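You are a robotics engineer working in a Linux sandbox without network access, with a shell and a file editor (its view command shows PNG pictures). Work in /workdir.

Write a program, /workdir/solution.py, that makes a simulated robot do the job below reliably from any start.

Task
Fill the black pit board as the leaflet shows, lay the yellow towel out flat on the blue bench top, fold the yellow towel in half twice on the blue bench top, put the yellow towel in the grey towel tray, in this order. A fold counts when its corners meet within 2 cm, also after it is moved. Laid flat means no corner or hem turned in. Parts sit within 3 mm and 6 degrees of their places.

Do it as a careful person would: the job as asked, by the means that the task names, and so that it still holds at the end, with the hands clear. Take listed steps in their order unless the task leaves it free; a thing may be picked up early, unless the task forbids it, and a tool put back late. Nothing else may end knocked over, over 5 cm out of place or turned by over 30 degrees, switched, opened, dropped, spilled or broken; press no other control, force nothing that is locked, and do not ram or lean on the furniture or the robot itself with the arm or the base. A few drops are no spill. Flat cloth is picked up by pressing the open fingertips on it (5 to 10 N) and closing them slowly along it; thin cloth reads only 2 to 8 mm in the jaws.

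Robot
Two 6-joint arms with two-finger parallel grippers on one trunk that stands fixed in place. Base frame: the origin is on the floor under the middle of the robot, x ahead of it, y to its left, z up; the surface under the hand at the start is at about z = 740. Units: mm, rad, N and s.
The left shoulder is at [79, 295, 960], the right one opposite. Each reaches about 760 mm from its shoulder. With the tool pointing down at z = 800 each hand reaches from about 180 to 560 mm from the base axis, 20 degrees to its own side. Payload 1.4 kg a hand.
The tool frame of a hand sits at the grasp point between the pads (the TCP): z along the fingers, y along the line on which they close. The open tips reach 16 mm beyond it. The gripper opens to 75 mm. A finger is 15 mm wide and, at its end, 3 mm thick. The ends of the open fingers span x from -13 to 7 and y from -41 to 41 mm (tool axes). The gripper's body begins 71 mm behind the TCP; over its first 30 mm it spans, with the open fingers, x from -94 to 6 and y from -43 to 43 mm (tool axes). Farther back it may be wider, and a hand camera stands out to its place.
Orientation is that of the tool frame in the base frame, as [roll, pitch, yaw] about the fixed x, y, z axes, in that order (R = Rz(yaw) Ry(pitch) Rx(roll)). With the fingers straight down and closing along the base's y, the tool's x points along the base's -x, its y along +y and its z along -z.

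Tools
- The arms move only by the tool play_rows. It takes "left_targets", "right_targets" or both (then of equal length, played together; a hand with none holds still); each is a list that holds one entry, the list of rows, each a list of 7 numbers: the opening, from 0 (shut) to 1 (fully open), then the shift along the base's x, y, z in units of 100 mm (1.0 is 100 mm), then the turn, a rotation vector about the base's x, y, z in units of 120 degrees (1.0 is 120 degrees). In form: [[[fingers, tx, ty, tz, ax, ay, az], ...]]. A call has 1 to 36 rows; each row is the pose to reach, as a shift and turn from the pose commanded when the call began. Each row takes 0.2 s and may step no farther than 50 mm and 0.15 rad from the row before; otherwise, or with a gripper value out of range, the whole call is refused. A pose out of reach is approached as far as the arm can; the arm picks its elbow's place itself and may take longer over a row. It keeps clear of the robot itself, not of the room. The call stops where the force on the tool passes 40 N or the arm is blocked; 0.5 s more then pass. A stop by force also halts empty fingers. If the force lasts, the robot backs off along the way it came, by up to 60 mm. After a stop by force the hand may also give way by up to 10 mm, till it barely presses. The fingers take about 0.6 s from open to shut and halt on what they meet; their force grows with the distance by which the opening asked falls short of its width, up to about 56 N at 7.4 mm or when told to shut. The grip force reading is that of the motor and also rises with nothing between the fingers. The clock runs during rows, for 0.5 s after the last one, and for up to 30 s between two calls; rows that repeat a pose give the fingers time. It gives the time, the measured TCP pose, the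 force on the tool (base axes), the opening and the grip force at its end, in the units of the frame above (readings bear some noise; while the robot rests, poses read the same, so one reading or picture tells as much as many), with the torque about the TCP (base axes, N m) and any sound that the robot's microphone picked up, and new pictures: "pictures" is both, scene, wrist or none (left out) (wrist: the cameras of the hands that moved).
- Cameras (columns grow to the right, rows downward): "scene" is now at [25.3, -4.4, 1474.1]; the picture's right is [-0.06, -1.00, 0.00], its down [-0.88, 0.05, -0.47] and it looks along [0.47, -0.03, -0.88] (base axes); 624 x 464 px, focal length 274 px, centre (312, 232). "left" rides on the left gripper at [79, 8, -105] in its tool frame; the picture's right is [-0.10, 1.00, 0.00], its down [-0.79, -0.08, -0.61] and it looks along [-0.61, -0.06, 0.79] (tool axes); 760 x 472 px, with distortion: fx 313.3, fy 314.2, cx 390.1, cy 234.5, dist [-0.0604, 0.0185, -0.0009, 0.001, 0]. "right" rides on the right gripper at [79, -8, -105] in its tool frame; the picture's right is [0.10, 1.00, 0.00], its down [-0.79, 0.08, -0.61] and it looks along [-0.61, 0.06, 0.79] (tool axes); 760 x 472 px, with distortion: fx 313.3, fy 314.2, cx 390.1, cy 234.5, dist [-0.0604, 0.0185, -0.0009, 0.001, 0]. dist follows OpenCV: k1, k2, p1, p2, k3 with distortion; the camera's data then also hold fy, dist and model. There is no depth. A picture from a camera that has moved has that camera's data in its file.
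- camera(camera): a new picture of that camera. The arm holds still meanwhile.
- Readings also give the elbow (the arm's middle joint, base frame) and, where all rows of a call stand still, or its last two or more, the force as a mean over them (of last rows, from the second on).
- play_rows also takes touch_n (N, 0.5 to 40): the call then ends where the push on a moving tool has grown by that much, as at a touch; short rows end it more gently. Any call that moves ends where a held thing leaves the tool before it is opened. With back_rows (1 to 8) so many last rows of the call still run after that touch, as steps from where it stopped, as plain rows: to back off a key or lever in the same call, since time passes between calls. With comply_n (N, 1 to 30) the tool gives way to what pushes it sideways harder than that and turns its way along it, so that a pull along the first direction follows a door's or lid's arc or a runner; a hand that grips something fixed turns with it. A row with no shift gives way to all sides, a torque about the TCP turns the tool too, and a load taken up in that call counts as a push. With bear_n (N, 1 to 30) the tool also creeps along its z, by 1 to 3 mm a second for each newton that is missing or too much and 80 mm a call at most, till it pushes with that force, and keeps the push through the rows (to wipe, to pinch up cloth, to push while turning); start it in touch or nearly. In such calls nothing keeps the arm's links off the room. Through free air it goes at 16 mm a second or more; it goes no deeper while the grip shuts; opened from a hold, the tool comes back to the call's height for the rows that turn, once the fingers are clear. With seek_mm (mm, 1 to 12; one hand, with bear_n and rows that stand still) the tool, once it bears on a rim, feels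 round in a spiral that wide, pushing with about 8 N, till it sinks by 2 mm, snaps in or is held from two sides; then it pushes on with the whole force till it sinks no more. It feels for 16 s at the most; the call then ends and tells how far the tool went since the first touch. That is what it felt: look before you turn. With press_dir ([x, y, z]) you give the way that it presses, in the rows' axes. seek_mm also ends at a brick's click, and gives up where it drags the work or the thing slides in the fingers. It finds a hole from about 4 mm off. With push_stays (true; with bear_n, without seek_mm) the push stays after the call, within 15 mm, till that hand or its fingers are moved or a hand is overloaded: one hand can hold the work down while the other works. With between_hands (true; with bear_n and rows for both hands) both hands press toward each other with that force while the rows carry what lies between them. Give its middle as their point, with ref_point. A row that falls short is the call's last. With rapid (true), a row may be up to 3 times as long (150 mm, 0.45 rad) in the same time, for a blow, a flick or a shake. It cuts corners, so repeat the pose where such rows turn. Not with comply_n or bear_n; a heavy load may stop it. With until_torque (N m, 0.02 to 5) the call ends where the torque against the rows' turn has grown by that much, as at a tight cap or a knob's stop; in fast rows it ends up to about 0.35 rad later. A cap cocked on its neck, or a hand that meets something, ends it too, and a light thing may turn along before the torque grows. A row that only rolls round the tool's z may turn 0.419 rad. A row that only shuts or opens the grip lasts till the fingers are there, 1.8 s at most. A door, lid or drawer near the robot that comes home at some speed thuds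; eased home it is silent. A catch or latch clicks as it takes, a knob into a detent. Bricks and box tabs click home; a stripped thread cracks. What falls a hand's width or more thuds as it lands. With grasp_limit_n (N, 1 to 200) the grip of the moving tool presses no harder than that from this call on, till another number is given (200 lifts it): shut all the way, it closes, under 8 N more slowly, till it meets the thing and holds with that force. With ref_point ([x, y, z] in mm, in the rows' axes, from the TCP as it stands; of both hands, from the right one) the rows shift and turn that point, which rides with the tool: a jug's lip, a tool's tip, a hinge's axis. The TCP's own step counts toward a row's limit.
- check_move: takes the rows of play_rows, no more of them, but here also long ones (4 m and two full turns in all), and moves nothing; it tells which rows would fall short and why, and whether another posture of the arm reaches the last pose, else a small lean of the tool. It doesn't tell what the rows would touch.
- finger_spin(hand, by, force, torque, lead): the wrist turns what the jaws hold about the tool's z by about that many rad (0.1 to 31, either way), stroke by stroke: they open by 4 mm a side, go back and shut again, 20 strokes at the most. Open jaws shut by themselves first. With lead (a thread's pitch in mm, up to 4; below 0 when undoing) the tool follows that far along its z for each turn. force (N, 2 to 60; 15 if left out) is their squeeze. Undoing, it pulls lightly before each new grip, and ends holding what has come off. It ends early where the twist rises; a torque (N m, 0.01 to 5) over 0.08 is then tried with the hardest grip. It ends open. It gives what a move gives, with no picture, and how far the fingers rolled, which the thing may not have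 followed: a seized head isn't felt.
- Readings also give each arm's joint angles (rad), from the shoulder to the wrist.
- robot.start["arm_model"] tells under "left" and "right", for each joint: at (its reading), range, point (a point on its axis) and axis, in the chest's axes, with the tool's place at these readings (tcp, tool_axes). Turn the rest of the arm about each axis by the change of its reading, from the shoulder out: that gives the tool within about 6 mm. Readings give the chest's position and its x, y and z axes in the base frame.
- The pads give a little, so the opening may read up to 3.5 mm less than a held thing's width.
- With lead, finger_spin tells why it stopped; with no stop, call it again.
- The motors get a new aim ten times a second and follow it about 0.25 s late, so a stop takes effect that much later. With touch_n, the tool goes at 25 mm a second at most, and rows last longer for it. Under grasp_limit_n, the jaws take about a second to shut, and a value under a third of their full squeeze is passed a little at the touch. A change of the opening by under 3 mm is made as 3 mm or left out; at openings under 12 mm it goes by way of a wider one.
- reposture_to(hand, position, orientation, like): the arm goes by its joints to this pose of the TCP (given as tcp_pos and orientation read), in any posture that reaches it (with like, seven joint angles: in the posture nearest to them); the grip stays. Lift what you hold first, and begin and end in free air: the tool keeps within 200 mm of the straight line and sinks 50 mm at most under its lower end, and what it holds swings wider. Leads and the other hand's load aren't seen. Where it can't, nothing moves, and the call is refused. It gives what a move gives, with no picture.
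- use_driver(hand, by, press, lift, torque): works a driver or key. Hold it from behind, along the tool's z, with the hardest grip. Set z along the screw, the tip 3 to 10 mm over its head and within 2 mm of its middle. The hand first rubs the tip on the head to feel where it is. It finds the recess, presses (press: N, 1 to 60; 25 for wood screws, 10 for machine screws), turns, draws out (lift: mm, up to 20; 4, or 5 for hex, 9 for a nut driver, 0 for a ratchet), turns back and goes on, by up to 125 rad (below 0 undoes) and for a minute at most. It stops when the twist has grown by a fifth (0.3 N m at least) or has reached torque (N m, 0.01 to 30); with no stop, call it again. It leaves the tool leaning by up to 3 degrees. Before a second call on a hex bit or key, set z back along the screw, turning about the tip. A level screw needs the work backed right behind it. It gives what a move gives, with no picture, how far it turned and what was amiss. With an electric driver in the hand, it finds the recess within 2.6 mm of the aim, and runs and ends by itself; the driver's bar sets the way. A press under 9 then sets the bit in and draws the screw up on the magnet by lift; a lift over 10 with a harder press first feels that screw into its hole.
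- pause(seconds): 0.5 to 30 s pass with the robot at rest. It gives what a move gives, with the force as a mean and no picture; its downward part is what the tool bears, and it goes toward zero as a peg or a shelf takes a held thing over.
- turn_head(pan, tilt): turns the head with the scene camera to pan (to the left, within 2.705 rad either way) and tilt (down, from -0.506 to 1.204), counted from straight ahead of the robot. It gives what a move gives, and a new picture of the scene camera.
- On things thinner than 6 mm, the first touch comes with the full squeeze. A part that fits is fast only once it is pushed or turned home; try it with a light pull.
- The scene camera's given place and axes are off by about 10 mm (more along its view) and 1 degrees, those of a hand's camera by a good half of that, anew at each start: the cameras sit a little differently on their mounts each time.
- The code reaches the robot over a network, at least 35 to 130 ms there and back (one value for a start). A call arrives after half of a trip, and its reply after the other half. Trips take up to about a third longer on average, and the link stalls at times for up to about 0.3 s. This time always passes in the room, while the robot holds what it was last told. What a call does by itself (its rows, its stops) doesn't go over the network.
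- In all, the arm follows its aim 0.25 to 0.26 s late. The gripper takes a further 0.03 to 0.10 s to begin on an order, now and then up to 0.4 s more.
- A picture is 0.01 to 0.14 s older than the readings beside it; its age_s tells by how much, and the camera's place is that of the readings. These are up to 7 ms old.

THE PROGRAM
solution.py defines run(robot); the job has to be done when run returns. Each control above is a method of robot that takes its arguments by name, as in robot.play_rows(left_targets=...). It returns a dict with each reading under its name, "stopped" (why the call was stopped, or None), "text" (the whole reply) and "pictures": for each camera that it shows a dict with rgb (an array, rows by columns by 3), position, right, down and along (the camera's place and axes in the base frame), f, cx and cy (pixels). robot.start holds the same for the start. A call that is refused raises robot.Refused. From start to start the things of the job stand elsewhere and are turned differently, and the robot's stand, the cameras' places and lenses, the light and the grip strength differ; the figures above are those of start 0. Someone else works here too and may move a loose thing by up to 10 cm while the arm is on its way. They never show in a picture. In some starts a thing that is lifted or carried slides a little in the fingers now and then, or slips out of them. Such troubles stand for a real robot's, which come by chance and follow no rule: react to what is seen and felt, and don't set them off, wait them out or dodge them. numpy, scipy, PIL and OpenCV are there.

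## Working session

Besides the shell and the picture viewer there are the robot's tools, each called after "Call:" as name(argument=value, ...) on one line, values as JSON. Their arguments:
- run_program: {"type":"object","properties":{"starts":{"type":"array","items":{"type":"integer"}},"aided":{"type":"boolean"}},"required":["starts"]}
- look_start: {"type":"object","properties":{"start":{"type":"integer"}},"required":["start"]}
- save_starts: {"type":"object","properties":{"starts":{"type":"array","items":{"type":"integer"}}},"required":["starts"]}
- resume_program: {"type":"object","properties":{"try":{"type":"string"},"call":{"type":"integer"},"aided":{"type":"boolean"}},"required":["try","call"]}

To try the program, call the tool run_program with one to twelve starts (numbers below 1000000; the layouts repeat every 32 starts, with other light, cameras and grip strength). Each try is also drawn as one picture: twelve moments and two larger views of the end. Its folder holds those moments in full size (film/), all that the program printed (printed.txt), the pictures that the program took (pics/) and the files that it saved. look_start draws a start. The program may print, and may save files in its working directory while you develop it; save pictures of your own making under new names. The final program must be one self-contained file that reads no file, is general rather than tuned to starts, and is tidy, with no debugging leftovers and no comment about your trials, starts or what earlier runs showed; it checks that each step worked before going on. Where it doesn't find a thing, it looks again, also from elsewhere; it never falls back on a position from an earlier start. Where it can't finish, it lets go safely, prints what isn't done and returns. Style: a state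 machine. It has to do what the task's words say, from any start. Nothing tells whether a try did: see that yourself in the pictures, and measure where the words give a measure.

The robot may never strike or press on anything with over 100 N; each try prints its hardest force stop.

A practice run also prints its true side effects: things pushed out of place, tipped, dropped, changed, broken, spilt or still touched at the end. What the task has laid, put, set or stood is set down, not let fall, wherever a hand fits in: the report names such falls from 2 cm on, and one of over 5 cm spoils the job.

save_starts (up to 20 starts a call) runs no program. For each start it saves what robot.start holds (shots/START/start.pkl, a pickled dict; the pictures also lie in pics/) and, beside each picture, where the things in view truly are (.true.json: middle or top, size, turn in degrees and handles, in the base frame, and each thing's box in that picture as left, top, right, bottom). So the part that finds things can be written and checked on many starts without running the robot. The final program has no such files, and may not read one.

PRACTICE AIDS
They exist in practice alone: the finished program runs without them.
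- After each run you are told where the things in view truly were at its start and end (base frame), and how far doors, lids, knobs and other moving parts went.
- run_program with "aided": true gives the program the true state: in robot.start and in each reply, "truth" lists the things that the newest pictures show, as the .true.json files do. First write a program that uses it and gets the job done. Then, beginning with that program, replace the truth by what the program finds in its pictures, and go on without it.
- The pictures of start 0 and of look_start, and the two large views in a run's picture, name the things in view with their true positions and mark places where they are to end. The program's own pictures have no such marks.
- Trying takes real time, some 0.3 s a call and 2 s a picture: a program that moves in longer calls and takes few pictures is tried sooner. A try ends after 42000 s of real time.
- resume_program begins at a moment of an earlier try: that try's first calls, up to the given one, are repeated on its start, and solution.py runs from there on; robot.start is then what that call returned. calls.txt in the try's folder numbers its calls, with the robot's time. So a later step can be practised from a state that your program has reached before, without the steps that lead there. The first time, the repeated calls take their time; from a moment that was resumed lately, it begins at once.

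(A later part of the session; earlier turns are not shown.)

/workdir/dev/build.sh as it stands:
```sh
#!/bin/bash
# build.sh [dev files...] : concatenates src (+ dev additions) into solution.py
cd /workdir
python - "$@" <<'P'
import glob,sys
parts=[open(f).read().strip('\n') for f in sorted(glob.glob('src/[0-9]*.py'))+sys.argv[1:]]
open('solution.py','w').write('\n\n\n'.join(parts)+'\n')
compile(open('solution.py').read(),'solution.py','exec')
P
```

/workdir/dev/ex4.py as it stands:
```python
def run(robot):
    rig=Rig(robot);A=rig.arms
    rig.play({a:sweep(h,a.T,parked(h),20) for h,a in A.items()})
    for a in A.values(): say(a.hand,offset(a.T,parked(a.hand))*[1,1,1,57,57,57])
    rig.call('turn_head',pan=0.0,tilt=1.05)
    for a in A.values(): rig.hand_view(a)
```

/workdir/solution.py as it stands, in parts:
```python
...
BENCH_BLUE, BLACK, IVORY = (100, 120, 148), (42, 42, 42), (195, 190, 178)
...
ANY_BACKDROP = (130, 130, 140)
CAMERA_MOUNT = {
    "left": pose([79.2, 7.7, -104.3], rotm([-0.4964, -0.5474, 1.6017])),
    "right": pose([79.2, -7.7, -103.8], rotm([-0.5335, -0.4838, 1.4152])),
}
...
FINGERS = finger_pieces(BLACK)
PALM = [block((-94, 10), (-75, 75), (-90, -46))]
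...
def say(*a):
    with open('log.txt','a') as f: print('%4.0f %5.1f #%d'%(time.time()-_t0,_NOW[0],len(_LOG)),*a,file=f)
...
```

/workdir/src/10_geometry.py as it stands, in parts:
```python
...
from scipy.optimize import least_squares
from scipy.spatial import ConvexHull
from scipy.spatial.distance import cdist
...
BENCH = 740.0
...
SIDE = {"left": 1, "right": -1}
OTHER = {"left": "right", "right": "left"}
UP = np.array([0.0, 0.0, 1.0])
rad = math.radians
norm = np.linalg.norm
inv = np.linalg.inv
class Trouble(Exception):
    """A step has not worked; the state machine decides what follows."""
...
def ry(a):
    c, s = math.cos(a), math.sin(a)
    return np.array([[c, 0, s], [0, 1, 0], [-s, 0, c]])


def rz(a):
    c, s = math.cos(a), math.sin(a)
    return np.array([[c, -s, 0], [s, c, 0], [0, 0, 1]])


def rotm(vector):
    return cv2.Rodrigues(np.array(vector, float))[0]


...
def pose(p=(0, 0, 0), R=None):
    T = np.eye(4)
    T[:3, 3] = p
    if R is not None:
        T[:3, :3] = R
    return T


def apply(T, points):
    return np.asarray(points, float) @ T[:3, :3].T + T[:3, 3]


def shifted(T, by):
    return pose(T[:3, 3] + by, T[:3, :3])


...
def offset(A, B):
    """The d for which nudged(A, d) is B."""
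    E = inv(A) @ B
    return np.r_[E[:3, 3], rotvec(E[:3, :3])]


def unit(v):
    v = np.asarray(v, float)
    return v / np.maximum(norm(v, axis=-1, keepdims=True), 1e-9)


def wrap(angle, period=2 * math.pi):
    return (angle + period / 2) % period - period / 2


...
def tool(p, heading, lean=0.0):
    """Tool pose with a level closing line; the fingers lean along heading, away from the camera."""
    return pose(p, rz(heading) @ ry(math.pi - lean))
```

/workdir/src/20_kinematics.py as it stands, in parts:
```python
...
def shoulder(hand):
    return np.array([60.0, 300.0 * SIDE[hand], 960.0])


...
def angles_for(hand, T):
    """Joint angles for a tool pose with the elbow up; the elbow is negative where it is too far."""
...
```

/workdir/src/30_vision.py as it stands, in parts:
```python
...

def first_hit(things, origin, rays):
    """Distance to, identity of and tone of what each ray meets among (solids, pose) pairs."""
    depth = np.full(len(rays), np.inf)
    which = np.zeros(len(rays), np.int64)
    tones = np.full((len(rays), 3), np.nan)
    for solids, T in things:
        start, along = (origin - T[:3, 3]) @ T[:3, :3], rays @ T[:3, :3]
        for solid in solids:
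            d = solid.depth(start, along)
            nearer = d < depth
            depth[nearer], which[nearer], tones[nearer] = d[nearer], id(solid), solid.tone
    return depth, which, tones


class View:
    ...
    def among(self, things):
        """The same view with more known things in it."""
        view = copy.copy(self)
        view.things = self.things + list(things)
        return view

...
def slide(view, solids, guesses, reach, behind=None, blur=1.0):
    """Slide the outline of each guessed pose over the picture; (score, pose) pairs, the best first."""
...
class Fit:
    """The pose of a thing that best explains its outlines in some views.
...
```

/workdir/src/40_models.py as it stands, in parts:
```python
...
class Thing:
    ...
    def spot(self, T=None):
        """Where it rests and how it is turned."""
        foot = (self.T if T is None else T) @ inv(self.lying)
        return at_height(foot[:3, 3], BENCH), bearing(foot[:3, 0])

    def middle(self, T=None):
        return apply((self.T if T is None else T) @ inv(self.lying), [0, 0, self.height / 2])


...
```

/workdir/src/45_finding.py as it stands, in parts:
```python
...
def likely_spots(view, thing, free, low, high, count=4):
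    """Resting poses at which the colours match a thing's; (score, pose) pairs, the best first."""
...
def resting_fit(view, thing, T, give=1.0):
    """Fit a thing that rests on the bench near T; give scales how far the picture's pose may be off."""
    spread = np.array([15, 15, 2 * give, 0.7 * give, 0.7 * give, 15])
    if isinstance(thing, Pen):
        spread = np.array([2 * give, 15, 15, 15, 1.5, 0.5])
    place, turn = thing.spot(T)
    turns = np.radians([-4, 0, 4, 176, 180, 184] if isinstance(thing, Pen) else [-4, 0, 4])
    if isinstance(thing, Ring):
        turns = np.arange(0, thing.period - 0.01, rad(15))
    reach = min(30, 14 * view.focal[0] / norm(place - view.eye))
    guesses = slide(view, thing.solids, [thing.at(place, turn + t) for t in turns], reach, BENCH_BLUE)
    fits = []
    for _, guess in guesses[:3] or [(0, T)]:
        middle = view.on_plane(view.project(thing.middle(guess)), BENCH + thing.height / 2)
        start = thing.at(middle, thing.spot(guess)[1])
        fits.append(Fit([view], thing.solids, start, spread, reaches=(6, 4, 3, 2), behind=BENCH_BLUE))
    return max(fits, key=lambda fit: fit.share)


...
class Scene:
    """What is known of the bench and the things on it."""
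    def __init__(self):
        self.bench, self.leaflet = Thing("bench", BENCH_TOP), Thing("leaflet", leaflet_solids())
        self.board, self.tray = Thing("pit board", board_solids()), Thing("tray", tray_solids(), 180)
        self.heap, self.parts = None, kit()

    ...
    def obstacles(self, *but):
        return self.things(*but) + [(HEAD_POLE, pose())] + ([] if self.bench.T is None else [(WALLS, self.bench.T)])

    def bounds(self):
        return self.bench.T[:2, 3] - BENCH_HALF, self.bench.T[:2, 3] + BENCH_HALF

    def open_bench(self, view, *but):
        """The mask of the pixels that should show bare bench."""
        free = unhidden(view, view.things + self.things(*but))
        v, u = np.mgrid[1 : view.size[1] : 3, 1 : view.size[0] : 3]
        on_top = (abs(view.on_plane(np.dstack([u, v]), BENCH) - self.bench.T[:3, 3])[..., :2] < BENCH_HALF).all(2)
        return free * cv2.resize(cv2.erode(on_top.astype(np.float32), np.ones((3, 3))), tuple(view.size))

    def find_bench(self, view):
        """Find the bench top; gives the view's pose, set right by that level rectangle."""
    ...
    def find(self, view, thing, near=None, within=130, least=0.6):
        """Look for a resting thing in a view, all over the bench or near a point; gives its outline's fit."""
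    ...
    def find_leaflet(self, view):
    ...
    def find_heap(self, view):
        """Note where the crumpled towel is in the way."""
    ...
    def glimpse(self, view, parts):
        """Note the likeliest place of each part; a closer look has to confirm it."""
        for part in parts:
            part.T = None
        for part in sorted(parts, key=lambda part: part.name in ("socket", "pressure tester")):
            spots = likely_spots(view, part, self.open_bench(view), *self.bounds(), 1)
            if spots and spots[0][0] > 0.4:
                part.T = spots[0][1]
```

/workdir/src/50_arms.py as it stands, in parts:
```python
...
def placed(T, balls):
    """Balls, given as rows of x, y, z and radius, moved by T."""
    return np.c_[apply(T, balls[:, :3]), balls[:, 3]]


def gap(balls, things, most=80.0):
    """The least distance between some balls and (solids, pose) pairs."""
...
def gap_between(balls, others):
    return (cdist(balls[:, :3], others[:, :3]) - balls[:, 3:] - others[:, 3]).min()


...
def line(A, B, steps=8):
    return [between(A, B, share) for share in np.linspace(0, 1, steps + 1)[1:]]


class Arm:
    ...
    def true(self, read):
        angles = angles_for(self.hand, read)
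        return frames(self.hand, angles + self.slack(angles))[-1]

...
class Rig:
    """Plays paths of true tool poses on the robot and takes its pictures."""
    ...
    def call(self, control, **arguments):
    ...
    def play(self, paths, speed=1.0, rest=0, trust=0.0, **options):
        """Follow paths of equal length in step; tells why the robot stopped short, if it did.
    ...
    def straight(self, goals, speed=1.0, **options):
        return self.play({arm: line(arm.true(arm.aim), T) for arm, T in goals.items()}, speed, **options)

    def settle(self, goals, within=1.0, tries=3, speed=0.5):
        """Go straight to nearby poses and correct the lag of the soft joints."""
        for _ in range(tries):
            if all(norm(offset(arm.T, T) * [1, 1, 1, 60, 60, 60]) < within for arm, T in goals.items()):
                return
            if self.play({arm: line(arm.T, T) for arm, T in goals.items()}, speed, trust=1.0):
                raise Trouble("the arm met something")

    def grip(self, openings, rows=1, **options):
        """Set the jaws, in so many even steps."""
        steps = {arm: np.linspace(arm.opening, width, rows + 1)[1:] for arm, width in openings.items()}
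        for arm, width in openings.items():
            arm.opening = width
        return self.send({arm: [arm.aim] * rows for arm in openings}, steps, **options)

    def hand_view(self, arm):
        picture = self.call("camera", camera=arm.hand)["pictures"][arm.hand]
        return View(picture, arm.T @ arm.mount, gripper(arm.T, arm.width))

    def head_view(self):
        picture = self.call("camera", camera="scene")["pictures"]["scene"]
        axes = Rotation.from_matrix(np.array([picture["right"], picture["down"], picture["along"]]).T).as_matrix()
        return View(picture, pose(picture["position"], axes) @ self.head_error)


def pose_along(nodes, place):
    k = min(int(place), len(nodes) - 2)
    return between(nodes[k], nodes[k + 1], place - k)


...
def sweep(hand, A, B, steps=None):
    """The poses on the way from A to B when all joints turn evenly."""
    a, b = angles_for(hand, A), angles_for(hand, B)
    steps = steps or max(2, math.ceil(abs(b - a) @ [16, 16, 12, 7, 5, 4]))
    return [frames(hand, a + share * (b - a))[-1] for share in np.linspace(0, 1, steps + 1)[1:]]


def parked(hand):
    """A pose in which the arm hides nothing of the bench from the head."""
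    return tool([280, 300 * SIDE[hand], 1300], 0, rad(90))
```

```bash
cd /workdir; python - <<'E'
s=open('/workdir/src/45_finding.py').read()
a=s.index('        for part in parts:\n            part.T = None')
s=s[:a]+'''        for part in parts:
            part.T = None
        free, taken = self.open_bench(view), []
        spots = [(*spot, part) for part in parts for spot in likely_spots(view, part, free, *self.bounds())]
        for score, T, part in sorted(spots, key=lambda spot: -spot[0]):
            balls = placed(T, part.balls)
            if score > 0.35 and part.T is None and all(gap_between(balls, other) > -8 for other in taken):
                part.T = T
                taken.append(balls)
'''
s=s.replace("reach = min(30, 14 * view.focal[0] / norm(place - view.eye))","reach = min(60, (32 if isinstance(thing, Pen) else 14) * view.focal[0] / norm(place - view.eye))")
open('/workdir/src/45_finding.py','w').write(s)
E
cat > src/60_moving.py <<'E'
# ---------------------------------------------------------------- getting about without touching

SIGHT_LINE = unit([-0.33, 0.0, 0.94])
JOINT_WEIGHTS = np.array([3.0, 3.0, 2.5, 1.5, 1.0, 0.8])


def aside(hand):
    """Where an arm waits while the other works."""
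    return tool([330, 290 if hand == "left" else -380, 1040], 0, rad(30))


class Mover:
    """Chooses poses and ways for the arms that keep clear of the scene and of each other."""

    def __init__(self, rig, scene):
        self.rig, self.scene, self.arms = rig, scene, rig.arms

    def other(self, arm):
        return self.arms[OTHER[arm.hand]]

    def room(self, arm, *but, other=True):
        """A function that gives the arm's clearance at a pose; with low, the fingers may be down at the bench."""
        things = self.scene.obstacles(arm.held, self.other(arm).held, *but)
        mate = self.other(arm).balls(self.other(arm).T) if other else None

        def clearance(T, width=None, low=False, loaded=True):
            balls = arm.balls(T, width, loaded)
            heights = (balls[:, 2] - balls[:, 3])[balls[:, 3] > (15 if low else -1)] - BENCH
            most = min(50.0, heights.min())
            return gap(balls, things, min(most, gap_between(balls, mate)) if other else most)

        return clearance

    def way(self, arm, goal, margin, but=()):
        """The shortest clear way through a few raised poses."""
        clearance, start = self.room(arm, *but), arm.true(arm.aim)
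        ends = [(T, clearance(T)) for T in (start, goal)]
        vias = [shifted(T, [-0.2 * rise, 0, rise]) for T in (start, goal) for rise in (30, 70, 130, 210)]
        halfway = sweep(arm.hand, start, goal, 2)[0]
        vias += [shifted(halfway, [dx, 0, rise]) for dx in (-70, 0, 70) for rise in (40, 110, 200)]
        vias += [aside(arm.hand), tool([380, 180 * SIDE[arm.hand], 1000], 0, rad(20))]
        poses = [start, goal] + [T for T in vias if arm.leeway(T) > 0.02]
        angles = [angles_for(arm.hand, T) * JOINT_WEIGHTS for T in poses]
        lengths = cdist(angles, angles) + 0.05

        def is_clear(T):
            needed = min([margin] + [left - 1 + 0.2 * norm(offset(E, T) * [1, 1, 1, 100, 100, 100]) for E, left in ends])
            return clearance(T) > needed

        legs = {}
        while True:
            before = shortest_path(lengths, indices=0, return_predecessors=True)[1]
            if before[1] < 0:
                raise Trouble("there is no clear way for the arm")
            route = [1]
            while route[0] != 0:
                route.insert(0, before[route[0]])
            for leg in zip(route, route[1:]):
                if leg not in legs:
                    legs[leg] = sweep(arm.hand, poses[leg[0]], poses[leg[1]])
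                    if not all(is_clear(T) for T in legs[leg]):
                        lengths[leg] = 0
                        break
            else:
                return [T for leg in zip(route, route[1:]) for T in legs[leg]]

    def travel(self, arm, goal, margin=25, but=(), rest=1):
        if self.rig.play({arm: self.way(arm, goal, margin, but)}, 0.75 if arm.held else 1.0, rest, trust=0.5):
            raise Trouble("the arm was stopped on its way")

    def step_aside(self, arm):
        if norm(arm.T[:3, 3] - aside(arm.hand)[:3, 3]) > 40:
            self.travel(arm, aside(arm.hand), rest=0)

    def park(self):
        """Raise both arms out of the head's sight."""
        ways = {arm: self.way(arm, parked(hand), 25) for hand, arm in self.arms.items()}
        count = max(len(way) for way in ways.values())
        ways = {arm: [pose_along([arm.T] + way, s) for s in np.linspace(0, len(way), count + 1)[1:]] for arm, way in ways.items()}
        if self.rig.play(ways, trust=0.5):
            raise Trouble("the arms were stopped on their way up")

    def viewpoints(self, arm, target, distances, leans=(-20, 0, 15, 30, 45), margin=30):
        """Poses from which the hand's camera sees a point, the handiest first."""
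        clearance, now, choices = self.room(arm, other=False), angles_for(arm.hand, arm.T), []
        for k, distance in enumerate(distances):
            for lean, heading in itertools.product(leans, range(-160, 161, 20)):
                T = tool(target, rad(heading), rad(lean))
                T = shifted(T, -T[:3, :3] @ (arm.mount[:3, 3] + distance * SIGHT_LINE))
                angles = angles_for(arm.hand, T)
                if angles[2] > 0.85 and arm.leeway(T) > 0.08:
                    choices.append((norm((angles - now) * JOINT_WEIGHTS) + abs(lean - 15) / 30 + abs(angles[5]) + k, T))
        for _, T in sorted(choices, key=lambda choice: choice[0]):
            eye = apply(T, arm.mount[:3, 3])
            blocked = first_hit(self.scene.things(), eye, unit(target - eye)[None])[0][0] < norm(target - eye) - 60
            if not blocked and clearance(T) > margin:
                yield T

    def look(self, arm):
        return self.rig.hand_view(arm)

    def look_at(self, arm, target, distances, skip=0, **options):
        T = next(itertools.islice(self.viewpoints(arm, target, distances, **options), skip, None), None)
        if T is None:
            raise Trouble("the hand's camera cannot get a view")
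        self.travel(arm, T)
        return self.look(arm)

    def refit_board(self, view, spread=(6, 6, 5, 1.2, 1.2, 1.2), reach=30):
        """The board's outline in a hand's picture, starting from where it was last seen."""
        board, view = self.scene.board, view.among(self.scene.things(self.scene.board, *self.seated()))
        solids = board.solids + [moved(s, part.seat) for part in self.seated() for s in part.solids]
        guesses = [board.T]
        if reach:
            tries = [board.T @ pose([0, 0, z], rz(rad(a))) for a, z in ((0, 0), (-4, 0), (4, 0), (0, 14), (0, -14))]
            guesses = [T for _, T in slide(view, solids, tries, reach, BENCH_BLUE)[:1]]
        fits = [Fit([view], solids, T, spread, board.T, (10, 6, 4, 3, 2), BENCH_BLUE) for T in guesses]
        return fits[0] if fits and fits[0].share > 0.6 and fits[0].count > 50 else None

    def seated(self):
        return [part for part in self.scene.parts if part.seat is not None]


# ---------------------------------------------------------------- calibration


def find_mount(rig, arm):
    """Where the hand's camera really sits, from the outline of the fingers in its picture."""
    view = rig.hand_view(arm)
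    view.T, view.things = CAMERA_MOUNT[arm.hand], []
    solids = [moved(s, pose([0, side * arm.width / 2, 0])) for side in (1, -1) for s in FINGERS[side]] + PALM
    guesses = [pose(-view.T[:3, 2] * d) for d in range(-30, 36, 5)]
    guess = pose(slide(view, solids, guesses, 50, ANY_BACKDROP)[0][1][:3, 3])
    fit = Fit([view], solids, guess, [8, 8, 10, 0.3, 0.3, 0.3], pose(), (12, 8, 5, 3, 2), ANY_BACKDROP)
    if fit.share < 0.6:
        raise Trouble("the fingers are unclear in the hand's picture")
    arm.mount = inv(fit.T) @ view.T


def board_sightings(mover, arm, count=6):
    """See the board from poses that differ widely; (reading, board in the tool frame, weights) for each."""
    board = mover.scene.board
    poses = list(mover.viewpoints(arm, board.middle(), (290, 350, 420, 500, 580), (0, 15, 30, 45), margin=70))
    angles = np.array([angles_for(arm.hand, T) for T in poses]) * [1.5, 1.5, 1, 1, 1, 0.5]
    nearness = np.array([np.clip(1.5 - norm(T[:3, 3] - board.middle()) / 500, 0.2, 1) for T in poses])
    chosen = [0]
    while len(chosen) < min(count + 3, len(poses)):
        chosen.append((cdist(angles, angles[chosen]).min(1) * nearness).argmax())
    planned, spare, sightings = chosen[:count], chosen[count:], []
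    while planned:
        k = min(planned, key=lambda k: norm((angles_for(arm.hand, poses[k]) - angles_for(arm.hand, arm.T)) * JOINT_WEIGHTS))
        planned.remove(k)
        mover.travel(arm, poses[k], margin=60, rest=2)
        fit = mover.refit_board(mover.look(arm), (40, 40, 40, 6, 6, 6), 90)
        if fit and fit.count > 100:
            weights = np.linalg.cholesky(inv(fit.cov / 4 + np.diag([0.3] * 3 + [0.001] * 3) ** 2)).T
            sightings.append((arm.read, inv(arm.T) @ fit.T, weights))
        elif spare:
            planned.append(spare.pop(0))
    if len(sightings) < 3:
        raise Trouble("the board was not seen well enough to calibrate the arm")
    return sightings


def calibrate(sightings, board):
    """Find each arm's joint offsets and sag, and the board's place, that make all sightings agree."""
    place, turn = board.spot()

    def residuals(x):
        T = board.at(place[:2] + 15 * x[:2], turn + rad(1.5) * x[2])
        misses = [x]
        for (arm, seen), own in zip(sightings.items(), x[3:].reshape(-1, 12)):
            arm.offsets, arm.sag = rad(2.5) * own[:6], rad(0.3) + rad(0.12) * own[6:9]
            twist = pose(R=rotm(rad(0.25) * own[9:]))
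            for read, relative, weights in seen:
                miss = weights @ offset(arm.true(read) @ twist @ relative, T)
                misses.append(miss / (1 + miss @ miss / 60) ** 0.25)
        board.T = T
        return np.concatenate(misses)

    x = least_squares(residuals, np.zeros(3 + 12 * len(sightings)), max_nfev=25).x
    misses = residuals(x)
    for arm, own in zip(sightings, x[3:].reshape(-1, 12)):
        arm.mount = pose(R=rotm(rad(0.25) * own[9:])) @ arm.mount
    return misses[len(x) :]
E
python - <<'E'
s=open('/workdir/src/30_vision.py').read()
s=s.replace('''def first_hit(''','''def moved(solid, T):
    result = copy.copy(solid)
    result.points, result.centre = apply(T, solid.points), apply(T, solid.centre)
    result.low, result.high = result.points.min(0), result.points.max(0)
    result.planes = solid.planes @ inv(T)
    return result


def first_hit(''')
open('/workdir/src/30_vision.py','w').write(s)
s=open('/workdir/src/10_geometry.py').read()
s=s.replace("from scipy.spatial import","from scipy.sparse.csgraph import shortest_path\nfrom scipy.spatial import")
open('/workdir/src/10_geometry.py','w').write(s)
E
cat > src/70_parts.py <<'E'
# ---------------------------------------------------------------- handling the parts

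PAD = np.array([-1.5, 0.0, 9.5])
PLAY = 12.0
SQUEEZE = 35


def holding(point, heading, lean, floor=0.0):
    """The tool pose with the pads at a point, or as near over it as the fingertips stay above a floor."""
    T = tool(point, heading, lean) @ pose(-PAD)
    lowest = apply(T, [[-5.5, 0, 16], [6.5, 0, 16.4]])[:, 2].min()
    return shifted(T, UP * max(0.0, floor - lowest))


def grasps(part, T, leans):
    """Tool poses for taking a part that rests at T, each with its lean."""
    turn = part.spot(T)[1]
    if isinstance(part, Pen):
        headings, point, floor = (turn, turn + math.pi), apply(T, [0, 0, part.grips[0]]), part.spot(T)[0][2] + 1.5
        floor = point[2] - part.width / 2 + 1.5
    else:
        step = 60 if part.period < rad(90) else 20
        headings, point, floor = turn + np.radians(np.arange(90, 450, step)), T[:3, 3], T[2, 3] + part.flange + 2.0
    return [(lean, holding(point, heading, rad(lean), floor)) for lean in leans for heading in headings]


def strain(arm, T):
    """How awkward a pose is for the arm; infinite where it cannot be held."""
    leeway, elbow = arm.leeway(T), angles_for(arm.hand, T)[2]
    return math.inf if leeway < 0.04 or elbow < 0.6 else max(0, 0.3 - leeway) * 5 + max(0, 1.1 - elbow) * 4


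def crowding(clearance, least=3.0):
    return math.inf if clearance < least else max(0, 12 - clearance) / 4


class Handler:
    """Takes the parts off the bench and seats them on the board."""

    def __init__(self, mover):
        self.mover, self.rig, self.scene, self.arms = mover, mover.rig, mover.scene, mover.arms

    def cheapest(self, arm, choices, clearance, width, rise, count=1):
        """The best of some (cost, tool pose, ...) choices that the arm can come down to from `rise` above."""
        choices = [(c[0] + max(strain(arm, c[1]), strain(arm, shifted(c[1], UP * rise))), *c[1:]) for c in choices]
        best = []
        for cost, T, *rest in sorted(choices, key=lambda choice: choice[0]):
            if cost >= (best[-1][0] if len(best) == count else math.inf):
                break
            cost += crowding(min(clearance(shifted(T, UP * z), width, True, False) for z in (0, rise / 2, rise)))
            if cost < math.inf:
                best = sorted(best + [(cost, T, *rest)], key=lambda choice: choice[0])[:count]
        return best

    def free_seats(self, part):
        taken = [other.seat[:3, 3] for other in self.mover.seated()]
        return [seat for seat in part.seats if all(norm(seat - place) > 10 for place in taken)]

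    def seating(self, arm, part, hold, seats=None):
        """The best (cost, tool pose, the part's pose on the board) for a part that is held so, or None."""
        board, choices = self.scene.board, []
        for seat, turn in itertools.product(seats or self.free_seats(part), range(0, 360, 15)):
            place = pose(seat, rz(rad(turn)))
            unlike = isinstance(part, Ring) and abs(wrap(rad(turn), part.period)) > 0.01
            far_first = -norm(apply(board.T, seat) - shoulder(arm.hand)) / 100
            choices.append((0.8 * unlike + far_first + 8, board.T @ place @ inv(hold), place))
        best = self.cheapest(arm, choices, self.mover.room(arm, part, other=False), part.width + 8, part.depth + 10)
        return best[0] if best else None

    def ring_leans(self, arm, part):
        """For each lean with which an arm can seat a ring, what that costs."""
        costs = {}
        for lean in range(-20, 41, 10):
            hold = inv(grasps(part, pose(), [lean])[0][1])
            best = self.seating(arm, part, hold)
            if best:
                costs[lean] = best[0]
        return costs

    def best_grasp(self, arm, part, costs, T=None):
        """The best (cost, tool pose) for taking a part, given what each lean costs later, or None."""
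        now = angles_for(arm.hand, arm.T)
        choices = [
            (costs[lean] + abs(lean - 15) / 40 + norm((angles_for(arm.hand, G) - now) * JOINT_WEIGHTS) / 6, G)
            for lean, G in grasps(part, part.T if T is None else T, costs)
        ]
        for but in ((part,), (part, self.scene.heap)):
            best = self.cheapest(arm, choices, self.mover.room(arm, *but, other=False), part.width + PLAY, 40)
            if best:
                return best[0]
        return None

    def recognise(self, view, part):
        """Update a resting part's pose from a hand's picture; tells whether it was seen."""
        fit = resting_fit(view.among(self.scene.things(part)), part, part.T)
        if fit.share < 0.75 or fit.count < 30:
            other = self.scene.find(view, part, part.spot()[0], least=0.5)
            fit = other if other and other.share > fit.share else fit
        self.fit = fit
        if fit.share < 0.5 or fit.count < 25:
            return False
        part.T = fit.T
        return True

    def inspect(self, arm, part):
        """Get a close look at a resting part."""
        for skip, distances in ((0, (230, 280, 340, 420)), (6, (330, 400, 260))):
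            if self.recognise(self.mover.look_at(arm, part.middle(), distances, skip), part):
                return
        part.T = None
        raise Trouble(f"the {part.name} is not where it was seen")

    def pick(self, arm, part, costs):
        """Take a part off the bench with one of the given leans."""
        self.rig.grip({arm: part.width + PLAY + 8})
        for _ in range(4):
            best = self.best_grasp(arm, part, costs)
            if not best:
                raise Trouble(f"the {part.name} cannot be taken where it lies")
            above = shifted(best[1], UP * 40)
            if norm(offset(arm.T, above) * [1, 1, 0.5, 40, 40, 40]) < 9:
                break
            self.mover.travel(arm, above, margin=20)
            if not self.recognise(self.mover.look(arm), part):
                self.inspect(arm, part)
        else:
            raise Trouble(f"the {part.name} does not keep still")
        grasp, arm.opening = best[1], part.width + PLAY
        self.rig.settle({arm: shifted(grasp, UP * 22)}, tries=1)
        self.rig.settle({arm: shifted(grasp, UP * 6)}, tries=1, speed=0.3)
        self.rig.settle({arm: grasp}, within=1.5, tries=2, speed=0.2)
        self.rig.grip({arm: 0}, grasp_limit_n=SQUEEZE)
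        self.take(arm, part)
        self.rig.straight({arm: shifted(arm.T, UP * 22)}, 0.3)
        self.check_hold(arm)

    def take(self, arm, part):
        """Note that the jaws have shut on a part, which they have set square between them."""
        hold = inv(arm.T) @ part.T
        axis = hold[:3, 2]
        hold = pose(hold[:3, 3], rotm(np.cross(axis, unit(axis * [1, 0, 1]))) @ hold[:3, :3])
        gripped = apply(hold, [0, 0, (PAD - hold[:3, 3]) @ hold[:3, 2]])
        arm.held, arm.hold = part, shifted(hold, [0, -gripped[1], 0])
        self.check_hold(arm)

    def check_hold(self, arm):
        part = arm.held
        part.T = arm.T @ arm.hold
        if not part.width - 5 < arm.width < part.width + 6.5:
            arm.held, part.T = None, part.at(*part.spot())
            raise Trouble(f"the {part.name} is not in the jaws")

    def refit_hold(self, arm, view):
        """Measure how the part sits in the jaws."""
        part, best = arm.held, None
        view = view.among(self.scene.things(part))
        for shift, tip in ((0, 0), (4, 0), (0, 8), (0, -8)):
            T = arm.T @ pose(PAD + [0, 0, shift], ry(rad(tip))) @ pose(-PAD)
            solids = [moved(solid, pose(-PAD) @ arm.hold) for solid in part.solids]
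            spread, prior = [3, 0.5, 3, 1, 5, 1], arm.T @ pose(PAD)
            fit = Fit([view], solids, T @ pose(PAD), spread, prior, (14, 8, 5, 3, 2), BENCH_BLUE)
            best = fit if best is None or fit.count > best.count else best
            if fit.share > 0.8:
                break
        self.fit = best
        if best.share > 0.5 and best.count > 25:
            arm.hold = inv(arm.T) @ best.T @ pose(-PAD) @ arm.hold
            return True
        return False

    def view_board(self, arm):
        """Look at the board and at the part in the jaws, in one picture."""
        view = self.mover.look(arm)
        self.check_hold(arm)
        with_part = view.among([(arm.held.solids, arm.T @ arm.hold)])
        with_part.things = [thing for thing in with_part.things]
        arm.held.T = None
        fit = self.mover.refit_board(with_part, reach=0) or self.mover.refit_board(with_part, reach=50)
        self.board_fit = fit
        if fit:
            self.scene.board.T = fit.T
        self.refit_hold(arm, view)
        return fit is not None

    def seat(self, arm):
        """Set the part in the jaws on its peg or into its tube, and let go."""
        part, board = arm.held, self.scene.board
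        best = self.seating(arm, part, arm.hold)
        if not best:
            raise Trouble(f"the {part.name} cannot be seated as it is held")
        place = best[2]

        def at(height):
            return board.T @ shifted(place, UP * height) @ inv(arm.hold)

        self.mover.travel(arm, at(part.depth + 22), margin=18)
        for height in (10, 5, 4):
            seen = self.view_board(arm)
            error = (inv(board.T @ place) @ arm.T @ arm.hold)[:3, 2:]
            say('   over', error[:, 1], np.degrees(error[:2, 0]), seen and (round(self.board_fit.share, 2), self.board_fit.count), round(self.fit.share, 2), self.fit.count)
            if height < 10 and seen and norm(error[:2, 1]) < 1.0:
                break
            self.rig.settle({arm: at(part.depth + height)}, tries=1, speed=0.3)
        self.rig.play({arm: line(arm.T, at(-2))}, 0.12, trust=1.0, touch_n=10)
        error = (inv(board.T @ place) @ arm.T @ arm.hold)[:3, 3]
        say('   down', error, arm.force)
        if error[2] > 4:
            self.rig.straight({arm: at(part.depth + 15)}, 0.4)
            raise Trouble(f"the {part.name} did not go home")
        self.rig.grip({arm: part.width + 9}, 3, grasp_limit_n=200)
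        part.seat, arm.held = place, None
        self.rig.straight({arm: shifted(arm.T, UP * 60)}, 0.5)
E
cat > dev/ex5.py <<'E'
def truth_of(name,near):
    c=[t for k,v in _TRUTH.items() if k.endswith(name) for t in v[-6:] if 'centre' in t][::-1]
    return min(c,key=lambda t:round(norm(np.array(t['centre'][:2])-near[:2])/20),default=None)
def survey(mover):
    rig,S=mover.rig,mover.scene
    rig.head_error=np.eye(4);v=rig.head_view();T0=v.T;T=S.find_bench(v)
    if S.board.T is not None:
        v.T=T;seen=S.find(v,S.board);(p,a),(q,b)=S.board.spot(),S.board.spot(seen.T)
        T=shifted(T,p-q);S.bench.T=shifted(S.bench.T,p-q)
    v.T=T;rig.head_error=inv(T0)@T
    if S.board.T is None: S.board.T=S.find(v,S.board).T
    S.find_leaflet(v);S.find_heap(v);S.tray.T=S.find(v,S.tray,least=.3).T;S.glimpse(v,[p for p in S.parts if p.seat is None]);return v
def setup(robot):
    rig=Rig(robot);S=Scene();mover=Mover(rig,S);L,R=rig.arms['left'],rig.arms['right']
    rig.play({a:sweep(h,a.T,parked(h),20) for h,a in rig.arms.items()})
    rig.call('turn_head',pan=0.0,tilt=1.05)
    for a in (L,R): find_mount(rig,a)
    survey(mover);say('survey',S.board.spot());seen={}
    for a in (R,L):
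        seen[a]=board_sightings(mover,a);mover.travel(a,parked(a.hand),rest=0)
    m=calibrate(seen,S.board).reshape(-1,6);say('cal',norm(m,axis=1),S.board.spot(),truth_of('pit board',S.board.spot()[0]))
    for a in (L,R): say(a.hand,np.degrees(a.offsets),np.degrees(a.sag)*10)
    survey(mover)
    return mover
def run(robot):
  try:
    mover=setup(robot);S=mover.scene;H=Handler(mover);L,R=mover.arms['left'],mover.arms['right']
    for part in S.parts[:5]:
        try:
            if part.T is None: say('unseen',part.name);continue
            H.inspect(L,part);t=truth_of(part.name,part.middle());say(part.name,'seen',round(H.fit.share,2),part.middle()-t['centre'],part.middle())
            costs=H.ring_leans(L,part);say('  costs',{k:round(float(v),1) for k,v in costs.items()})
            H.pick(L,part,costs);say('  picked',L.width,L.hold[:3,3],round(H.fit.share,2),part.middle()-t['centre'],'lean %.0f'%np.degrees(np.arccos(-L.T[2,2])))
            H.seat(L)
        except Trouble as e:
            say('TROUBLE',e)
            if L.held: return
            mover.rig.grip({L:50});mover.rig.straight({L:shifted(L.T,UP*40)})
    mover.look_at(L,S.board.middle(),(300,360))
  except Exception: say(traceback.format_exc())
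E
dev/build.sh dev/hook.py dev/ex5.py
```

```text
(no output)
```

Call:
run_program(starts=[1,2,30], aided=true)

```text
start 1: the program ran to its end; ended at 5 s after 5 calls; force stops 0; side effects: none; picture: runs/008_start1/film.png
truly, at the start (base frame, mm): black pit board middle [580.0, 337.0, 763.0], turned -154.0 degrees; red wheel nut middle [366.0, 477.0, 750.0], turned 8.0 degrees; red wheel nut middle [472.0, 564.0, 750.0], turned -87.0 degrees; blue wheel nut middle [356.0, 359.0, 750.0], turned 19.0 degrees; blue wheel nut middle [420.0, 636.0, 750.0], turned 39.0 degrees; wheel nut socket middle [389.0, 247.0, 761.0], turned 28.0 degrees; orange paint marker middle [355.0, -227.0, 747.0], turned 2.0 degrees; green valve tool middle [347.0, -69.0, 746.0], turned 160.0 degrees; tyre pressure tester middle [425.0, -207.0, 747.0], turned -9.0 degrees; yellow towel middle [589.0, -4.0, 759.0], its own corners [[558.0, 65.0, 743.0], [474.0, -20.0, 743.0], [722.0, -113.0, 743.0], [623.0, 96.0, 744.0]], 38% lying open; tray top [567.0, -243.0, 744.0], turned -89.0 degrees; grey towel tray middle [567.0, -243.0, 752.0], turned -89.0 degrees
truly, at the end (base frame, mm): black pit board middle [580.0, 337.0, 763.0], turned -154.0 degrees; red wheel nut middle [366.0, 477.0, 750.0], turned 8.0 degrees; red wheel nut middle [472.0, 564.0, 750.0], turned -87.0 degrees; blue wheel nut middle [356.0, 359.0, 750.0], turned 19.0 degrees; blue wheel nut middle [420.0, 636.0, 750.0], turned 39.0 degrees; wheel nut socket middle [389.0, 247.0, 761.0], turned 28.0 degrees; orange paint marker middle [355.0, -227.0, 747.0], turned 2.0 degrees; green valve tool middle [347.0, -69.0, 746.0], turned 160.0 degrees; tyre pressure tester middle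 [425.0, -207.0, 747.0], turned -9.0 degrees; yellow towel middle [589.0, -4.0, 759.0], its own corners [[558.0, 65.0, 743.0], [474.0, -20.0, 743.0], [722.0, -113.0, 743.0], [623.0, 96.0, 744.0]], 38% lying open; blue bench top top [648.0, 80.0, 740.0], turned -90.0 degrees; tray top [567.0, -243.0, 744.0], turned -89.0 degrees

start 2: the program ran to its end; ended at 5 s after 5 calls; force stops 0; side effects: none; picture: runs/008_start2/film.png
truly, at the start (base frame, mm): black pit board middle [487.0, 112.0, 763.0], turned -71.0 degrees; red wheel nut middle [311.0, 135.0, 750.0], turned -105.0 degrees; red wheel nut middle [321.0, -8.0, 750.0], turned 18.0 degrees; blue wheel nut middle [368.0, -87.0, 750.0], turned -165.0 degrees; blue wheel nut middle [315.0, 250.0, 750.0], turned 164.0 degrees; wheel nut socket middle [339.0, 414.0, 761.0], turned 81.0 degrees; orange paint marker middle [272.0, -464.0, 747.0], turned -36.0 degrees; green valve tool middle [252.0, -153.0, 746.0], turned 140.0 degrees; tyre pressure tester middle [360.0, -363.0, 747.0], turned -11.0 degrees; yellow towel middle [558.0, -171.0, 759.0], its own corners [[541.0, -108.0, 743.0], [437.0, -165.0, 743.0], [667.0, -301.0, 743.0], [614.0, -85.0, 744.0]], 37% lying open; blue bench top top [548.0, -120.0, 740.0], turned -90.0 degrees; tray top [550.0, -452.0, 744.0], turned -114.0 degrees; grey towel tray middle [550.0, -452.0, 752.0], turned -114.0 degrees
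truly, at the end (base frame, mm): black pit board middle [487.0, 112.0, 763.0], turned -71.0 degrees; red wheel nut middle [311.0, 135.0, 750.0], turned -105.0 degrees; red wheel nut middle [321.0, -8.0, 750.0], turned 18.0 degrees; blue wheel nut middle [368.0, -87.0, 750.0], turned -165.0 degrees; blue wheel nut middle [315.0, 250.0, 750.0], turned 164.0 degrees; wheel nut socket middle [339.0, 414.0, 761.0], turned 81.0 degrees; orange paint marker middle [272.0, -464.0, 747.0], turned -36.0 degrees; green valve tool middle [252.0, -153.0, 746.0], turned 140.0 degrees; tyre pressure tester middle [360.0, -363.0, 747.0], turned -11.0 degrees; yellow towel middle [558.0, -171.0, 759.0], its own corners [[541.0, -108.0, 743.0], [437.0, -165.0, 743.0], [667.0, -301.0, 743.0], [614.0, -85.0, 744.0]], 37% lying open; blue bench top top [548.0, -120.0, 740.0], turned -90.0 degrees; tray top [550.0, -452.0, 744.0], turned -114.0 degrees

start 30: the program ran to its end; ended at 6 s after 5 calls; force stops 0; side effects: none; picture: runs/008_start30/film.png
truly, at the start (base frame, mm): black pit board middle [596.0, 419.0, 763.0], turned -99.0 degrees; red wheel nut middle [424.0, 638.0, 750.0], turned 103.0 degrees; red wheel nut middle [444.0, 406.0, 750.0], turned -46.0 degrees; blue wheel nut middle [330.0, 567.0, 750.0], turned 135.0 degrees; blue wheel nut middle [312.0, 332.0, 750.0], turned 15.0 degrees; wheel nut socket middle [362.0, 212.0, 761.0], turned -58.0 degrees; orange paint marker middle [301.0, -119.0, 747.0], turned 18.0 degrees; green valve tool middle [392.0, 55.0, 746.0], turned -157.0 degrees; tyre pressure tester middle [368.0, -110.0, 747.0], turned -10.0 degrees; yellow towel middle [543.0, 134.0, 758.0], its own corners [[490.0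, 176.0, 743.0], [448.0, 76.0, 743.0], [702.0, 117.0, 743.0], [513.0, 242.0, 753.0]], 35% lying open; tray top [539.0, -184.0, 744.0], turned -76.0 degrees; grey towel tray middle [539.0, -184.0, 752.0], turned -76.0 degrees
truly, at the end (base frame, mm): black pit board middle [596.0, 419.0, 763.0], turned -99.0 degrees; red wheel nut middle [424.0, 638.0, 750.0], turned 103.0 degrees; red wheel nut middle [444.0, 406.0, 750.0], turned -46.0 degrees; blue wheel nut middle [330.0, 567.0, 750.0], turned 135.0 degrees; blue wheel nut middle [312.0, 332.0, 750.0], turned 15.0 degrees; wheel nut socket middle [362.0, 212.0, 761.0], turned -58.0 degrees; orange paint marker middle [301.0, -119.0, 747.0], turned 18.0 degrees; green valve tool middle [392.0, 55.0, 746.0], turned -157.0 degrees; tyre pressure tester middle [368.0, -110.0, 747.0], turned -10.0 degrees; yellow towel middle [543.0, 134.0, 758.0], its own corners [[490.0, 176.0, 743.0], [448.0, 76.0, 743.0], [702.0, 117.0, 743.0], [513.0, 242.0, 753.0]], 35% lying open; tray top [539.0, -184.0, 744.0], turned -76.0 degrees
```

```bash
cd /workdir; for s in 1 2 30; do echo == $s; cut -c1-220 runs/008_start$s/log.txt; done
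```

```text
== 1
  31   4.6 #5 survey (array([563.3, 327.9, 740. ]), -2.683645506780742)
  31   4.6 #5 Traceback (most recent call last):
  File "solution.py", line 1428, in run
    mover=setup(robot);S=mover.scene;H=Handler(mover);L,R=mover.arms['left'],mover.arms['right']
  File "solution.py", line 1421, in setup
    seen[a]=board_sightings(mover,a);mover.travel(a,parked(a.hand),rest=0)
            ~~~~~~~~~~~~~~~^^^^^^^^^
  File "solution.py", line 1127, in board_sightings
    angles = np.array([angles_for(arm.hand, T) for T in poses]) * [1.5, 1.5, 1, 1, 1, 0.5]
             ~~~~~~~~~~~~~~~~~~~~~~~~~~~~~~~~~~~~~~~~~~~~~~~~~~~^~~~~~~~~~~~~~~~~~~~~~~~~~
ValueError: operands could not be broadcast together with shapes (0,) (6,) 

== 2
  30   4.5 #5 survey (array([479.3, 108.8, 740. ]), -1.2355858487151796)
  30   4.5 #5 Traceback (most recent call last):
  File "solution.py", line 1428, in run
    mover=setup(robot);S=mover.scene;H=Handler(mover);L,R=mover.arms['left'],mover.arms['right']
  File "solution.py", line 1421, in setup
    seen[a]=board_sightings(mover,a);mover.travel(a,parked(a.hand),rest=0)
            ~~~~~~~~~~~~~~~^^^^^^^^^
  File "solution.py", line 1127, in board_sightings
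    angles = np.array([angles_for(arm.hand, T) for T in poses]) * [1.5, 1.5, 1, 1, 1, 0.5]
             ~~~~~~~~~~~~~~~~~~~~~~~~~~~~~~~~~~~~~~~~~~~~~~~~~~~^~~~~~~~~~~~~~~~~~~~~~~~~~
ValueError: operands could not be broadcast together with shapes (0,) (6,) 

== 30
  34   4.8 #5 survey (array([600.7, 433.7, 740. ]), -1.7320108863127575)
  34   4.8 #5 Traceback (most recent call last):
  File "solution.py", line 1428, in run
    mover=setup(robot);S=mover.scene;H=Handler(mover);L,R=mover.arms['left'],mover.arms['right']
  File "solution.py", line 1421, in setup
    seen[a]=board_sightings(mover,a);mover.travel(a,parked(a.hand),rest=0)
            ~~~~~~~~~~~~~~~^^^^^^^^^
  File "solution.py", line 1127, in board_sightings
    angles = np.array([angles_for(arm.hand, T) for T in poses]) * [1.5, 1.5, 1, 1, 1, 0.5]
             ~~~~~~~~~~~~~~~~~~~~~~~~~~~~~~~~~~~~~~~~~~~~~~~~~~~^~~~~~~~~~~~~~~~~~~~~~~~~~
ValueError: operands could not be broadcast together with shapes (0,) (6,) 
```

```bash
cd /workdir
sed -i 's/most = min(50.0, heights.min())/most = min(75.0, heights.min())/' src/60_moving.py; dev/build.sh dev/hook.py dev/ex5.py; wc -l solution.py
```

```text
1441 solution.py
```

Call:
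run_program(starts=[1,2], aided=true)

```text
start 1: the program ran to its end; ended at 70 s after 49 calls; force stops 0; side effects: pk nut1 is still touched; picture: runs/009_start1/film.png
truly, at the start (base frame, mm): black pit board middle [580.0, 337.0, 763.0], turned -154.0 degrees; red wheel nut middle [366.0, 477.0, 750.0], turned 8.0 degrees; red wheel nut middle [472.0, 564.0, 750.0], turned -87.0 degrees; blue wheel nut middle [356.0, 359.0, 750.0], turned 19.0 degrees; blue wheel nut middle [420.0, 636.0, 750.0], turned 39.0 degrees; wheel nut socket middle [389.0, 247.0, 761.0], turned 28.0 degrees; orange paint marker middle [355.0, -227.0, 747.0], turned 2.0 degrees; green valve tool middle [347.0, -69.0, 746.0], turned 160.0 degrees; tyre pressure tester middle [425.0, -207.0, 747.0], turned -9.0 degrees; yellow towel middle [589.0, -4.0, 759.0], its own corners [[558.0, 65.0, 743.0], [474.0, -20.0, 743.0], [722.0, -113.0, 743.0], [623.0, 96.0, 744.0]], 38% lying open; tray top [567.0, -243.0, 744.0], turned -89.0 degrees; grey towel tray middle [567.0, -243.0, 752.0], turned -89.0 degrees
truly, at the end (base frame, mm): black pit board middle [580.0, 337.0, 763.0], turned -154.0 degrees; red wheel nut middle [366.0, 477.0, 750.0], turned 8.0 degrees; red wheel nut middle [634.0, 409.0, 791.0], turned -154.0 degrees; blue wheel nut middle [356.0, 359.0, 750.0], turned 19.0 degrees; wheel nut socket middle [389.0, 247.0, 761.0], turned 28.0 degrees; orange paint marker middle [355.0, -227.0, 747.0], turned 2.0 degrees; green valve tool middle [347.0, -69.0, 746.0], turned 160.0 degrees; tyre pressure tester middle [425.0, -207.0, 747.0], turned -9.0 degrees; yellow towel middle [589.0, -4.0, 759.0], its own corners [[558.0, 65.0, 743.0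], [474.0, -20.0, 743.0], [722.0, -113.0, 743.0], [623.0, 96.0, 744.0]], 38% lying open; blue bench top top [648.0, 80.0, 740.0], turned -90.0 degrees; tray top [567.0, -243.0, 744.0], turned -89.0 degrees; leaflet middle [851.0, 331.0, 873.0], turned -87.0 degrees

start 2: the program ran to its end; ended at 123 s after 87 calls; force stops 0; side effects: pk nut3 is still touched; picture: runs/009_start2/film.png
truly, at the start (base frame, mm): black pit board middle [487.0, 112.0, 763.0], turned -71.0 degrees; red wheel nut middle [311.0, 135.0, 750.0], turned -105.0 degrees; red wheel nut middle [321.0, -8.0, 750.0], turned 18.0 degrees; blue wheel nut middle [368.0, -87.0, 750.0], turned -165.0 degrees; blue wheel nut middle [315.0, 250.0, 750.0], turned 164.0 degrees; wheel nut socket middle [339.0, 414.0, 761.0], turned 81.0 degrees; orange paint marker middle [272.0, -464.0, 747.0], turned -36.0 degrees; green valve tool middle [252.0, -153.0, 746.0], turned 140.0 degrees; tyre pressure tester middle [360.0, -363.0, 747.0], turned -11.0 degrees; yellow towel middle [558.0, -171.0, 759.0], its own corners [[541.0, -108.0, 743.0], [437.0, -165.0, 743.0], [667.0, -301.0, 743.0], [614.0, -85.0, 744.0]], 37% lying open; blue bench top top [548.0, -120.0, 740.0], turned -90.0 degrees; tray top [550.0, -452.0, 744.0], turned -114.0 degrees; grey towel tray middle [550.0, -452.0, 752.0], turned -114.0 degrees
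truly, at the end (base frame, mm): black pit board middle [487.0, 112.0, 763.0], turned -71.0 degrees; red wheel nut middle [497.0, 205.0, 764.0], turned -130.0 degrees; red wheel nut middle [421.0, 178.0, 764.0], turned 169.0 degrees; blue wheel nut middle [368.0, -87.0, 750.0], turned -165.0 degrees; blue wheel nut middle [551.0, 47.0, 802.0], turned 50.0 degrees; orange paint marker middle [272.0, -464.0, 747.0], turned -36.0 degrees; green valve tool middle [252.0, -153.0, 746.0], turned 140.0 degrees; tyre pressure tester middle [360.0, -363.0, 747.0], turned -11.0 degrees; yellow towel middle [558.0, -171.0, 759.0], its own corners [[541.0, -108.0, 743.0], [437.0, -165.0, 743.0], [667.0, -301.0, 743.0], [614.0, -85.0, 744.0]], 37% lying open; blue bench top top [548.0, -120.0, 740.0], turned -90.0 degrees; tray top [550.0, -452.0, 744.0], turned -114.0 degrees; leaflet middle [733.0, 226.0, 873.0], turned -95.0 degrees
```

```bash
cd /workdir; for s in 1 2; do echo == $s; cut -c1-200 runs/009_start$s/log.txt; done
```

```text
== 1
  29   4.6 #5 survey (array([563.3, 327.9, 740. ]), -2.683645506780742)
 209  44.8 #31 cal [1.5 2.4 4.2 2.2 4.5 3.9 2.9 3.8 3.3 2.4 3.9 2.5] (array([576.3, 339.1, 740. ]), -2.6766050272365067) {'name': 'black pit board', 'centre': [580.0, 337.0, 763.0], 'size': [236.0, 14
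 209  44.8 #31 left [ 0.  -0.9 -0.1  0.3 -0.6 -0.9] [0.8 1.5 3. ]
 209  44.8 #31 right [ 1.1 -0.6 -1.1 -0.8  2.2 -1.4] [0.5 2.7 2.1]
 246  52.5 #34 red wheel nut seen 0.98 [-6.2  4.5 -1.1] [465.8 568.5 748.9]
 246  52.5 #34   costs {30: 3.9, 40: 3.3}
 293  61.9 #43   picked 35.4 [ 8.5  0.  23.1] 0.99 [-7.6 -0.1 14.2] lean 39
 318  65.4 #45    over [-1.6  2.5 46.8] [0.8 0.6] (np.float64(0.98), 435) 0.97 65
 325  66.3 #47    over [ 0.3  0.  35.6] [0.2 0.1] (np.float64(0.97), 446) 0.9 61
 341  68.8 #48   stop: stopped in row 9 (left hand): the force on the tool changed by as much as was asked; the commanded pose now lies on the row's line, as far along as the tool got
 341  68.8 #48    down [-0.5  0.2 21.2] [0.2 0.2 0.2]
 347  69.8 #49 TROUBLE the red wheel nut did not go home
== 2
  28   4.5 #5 survey (array([479.4, 108.8, 740. ]), -1.2356073604175908)
 227  49.2 #31 cal [3.1 3.6 3.1 3.1 4.7 4.4 3.4 4.2 4.  3.6 3.5 2. ] (array([476.7, 108.5, 740. ]), -1.2484654879853727) {'name': 'black pit board', 'centre': [487.0, 112.0, 763.0], 'size': [236.0, 14
 227  49.2 #31 left [-0.5  0.1  0.1  1.8 -0.5  0.1] [0.2 0.4 3.4]
 227  49.2 #31 right [-0.3  0.1 -0.9  3.2  0.5 -2.5] [0.5 2.5 1.8]
 264  56.7 #34 red wheel nut seen 1.0 [-10.8  -4.3  -1.9] [300.2 130.7 748.1]
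 264  56.7 #34   costs {-20: 4.4, -10: 4.4, 0: 4.3, 10: 4.4, 20: 4.5, 30: 4.5, 40: 4.6}
 306  65.4 #42   picked 35.1 [ 0.3 -0.  24.1] 0.95 [-12.9  -1.7  15.5] lean 9
 324  67.8 #44    over [ 2.6 -0.6 48.5] [-0.6 -0.7] (np.float64(0.84), 364) 0.95 58
 333  69.1 #46    over [ 0.3 -0.6 35.2] [0.3 0.2] (np.float64(0.85), 356) 0.91 51
 350  71.5 #47    down [-1.   0.1 -1. ] [-0.4 -0.6 -0.2]
 376  76.5 #51 red wheel nut seen 1.0 [-11.7  -4.4  -0.8] [309.3 -12.4 749.2]
 376  76.5 #51   costs {-20: 5.0, -10: 5.0, 0: 4.9, 10: 5.0, 20: 5.1, 30: 5.1, 40: 5.2}
 413  84.5 #59   picked 35.4 [ 0.6  0.  23.4] 0.98 [-13.4   0.1  14.4] lean 9
 462  90.8 #61    over [-0.9  0.3 46.1] [-0.  -1.2] (np.float64(0.98), 531) 0.93 57
 471  91.7 #63    over [-1.3 -3.6 37.6] [0.4 0.2] (np.float64(0.99), 513) 0.95 57
 479  92.7 #65    over [ 0.1 -0.3 29.3] [-0.2  0.1] (np.float64(0.98), 497) 0.96 52
 496  94.9 #66    down [ 0.  -0.4  0.4] [-0.1  0.   2.7]
 527 100.9 #70 blue wheel nut seen 1.0 [-10.5  -1.1  -1.1] [304.5 248.9 748.9]
 527 100.9 #70   costs {-20: 4.1, -10: 4.4, 0: 4.6, 10: 4.4, 20: 4.0, 30: 3.6, 40: 3.6}
 585 112.0 #79   picked 35.4 [ 6.8  0.  23.8] 0.99 [-12.1  -0.4  17.9] lean 30
 625 117.6 #81    over [ 0.8 -5.1 44.3] [1.9 1.1] (np.float64(1.0), 402) 0.91 61
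 634 118.6 #83    over [ 1.1 -0.2 29.7] [-0.4  0.1] (np.float64(0.99), 428) 0.89 59
 642 119.6 #85    over [ 0.5  0.2 31. ] [-0.3  0.2] (np.float64(0.99), 420) 0.86 57
 660 121.9 #86    down [ 1.8  1.2 10. ] [-0.5  0.5  0.5]
 671 123.3 #87 TROUBLE the blue wheel nut did not go home
```

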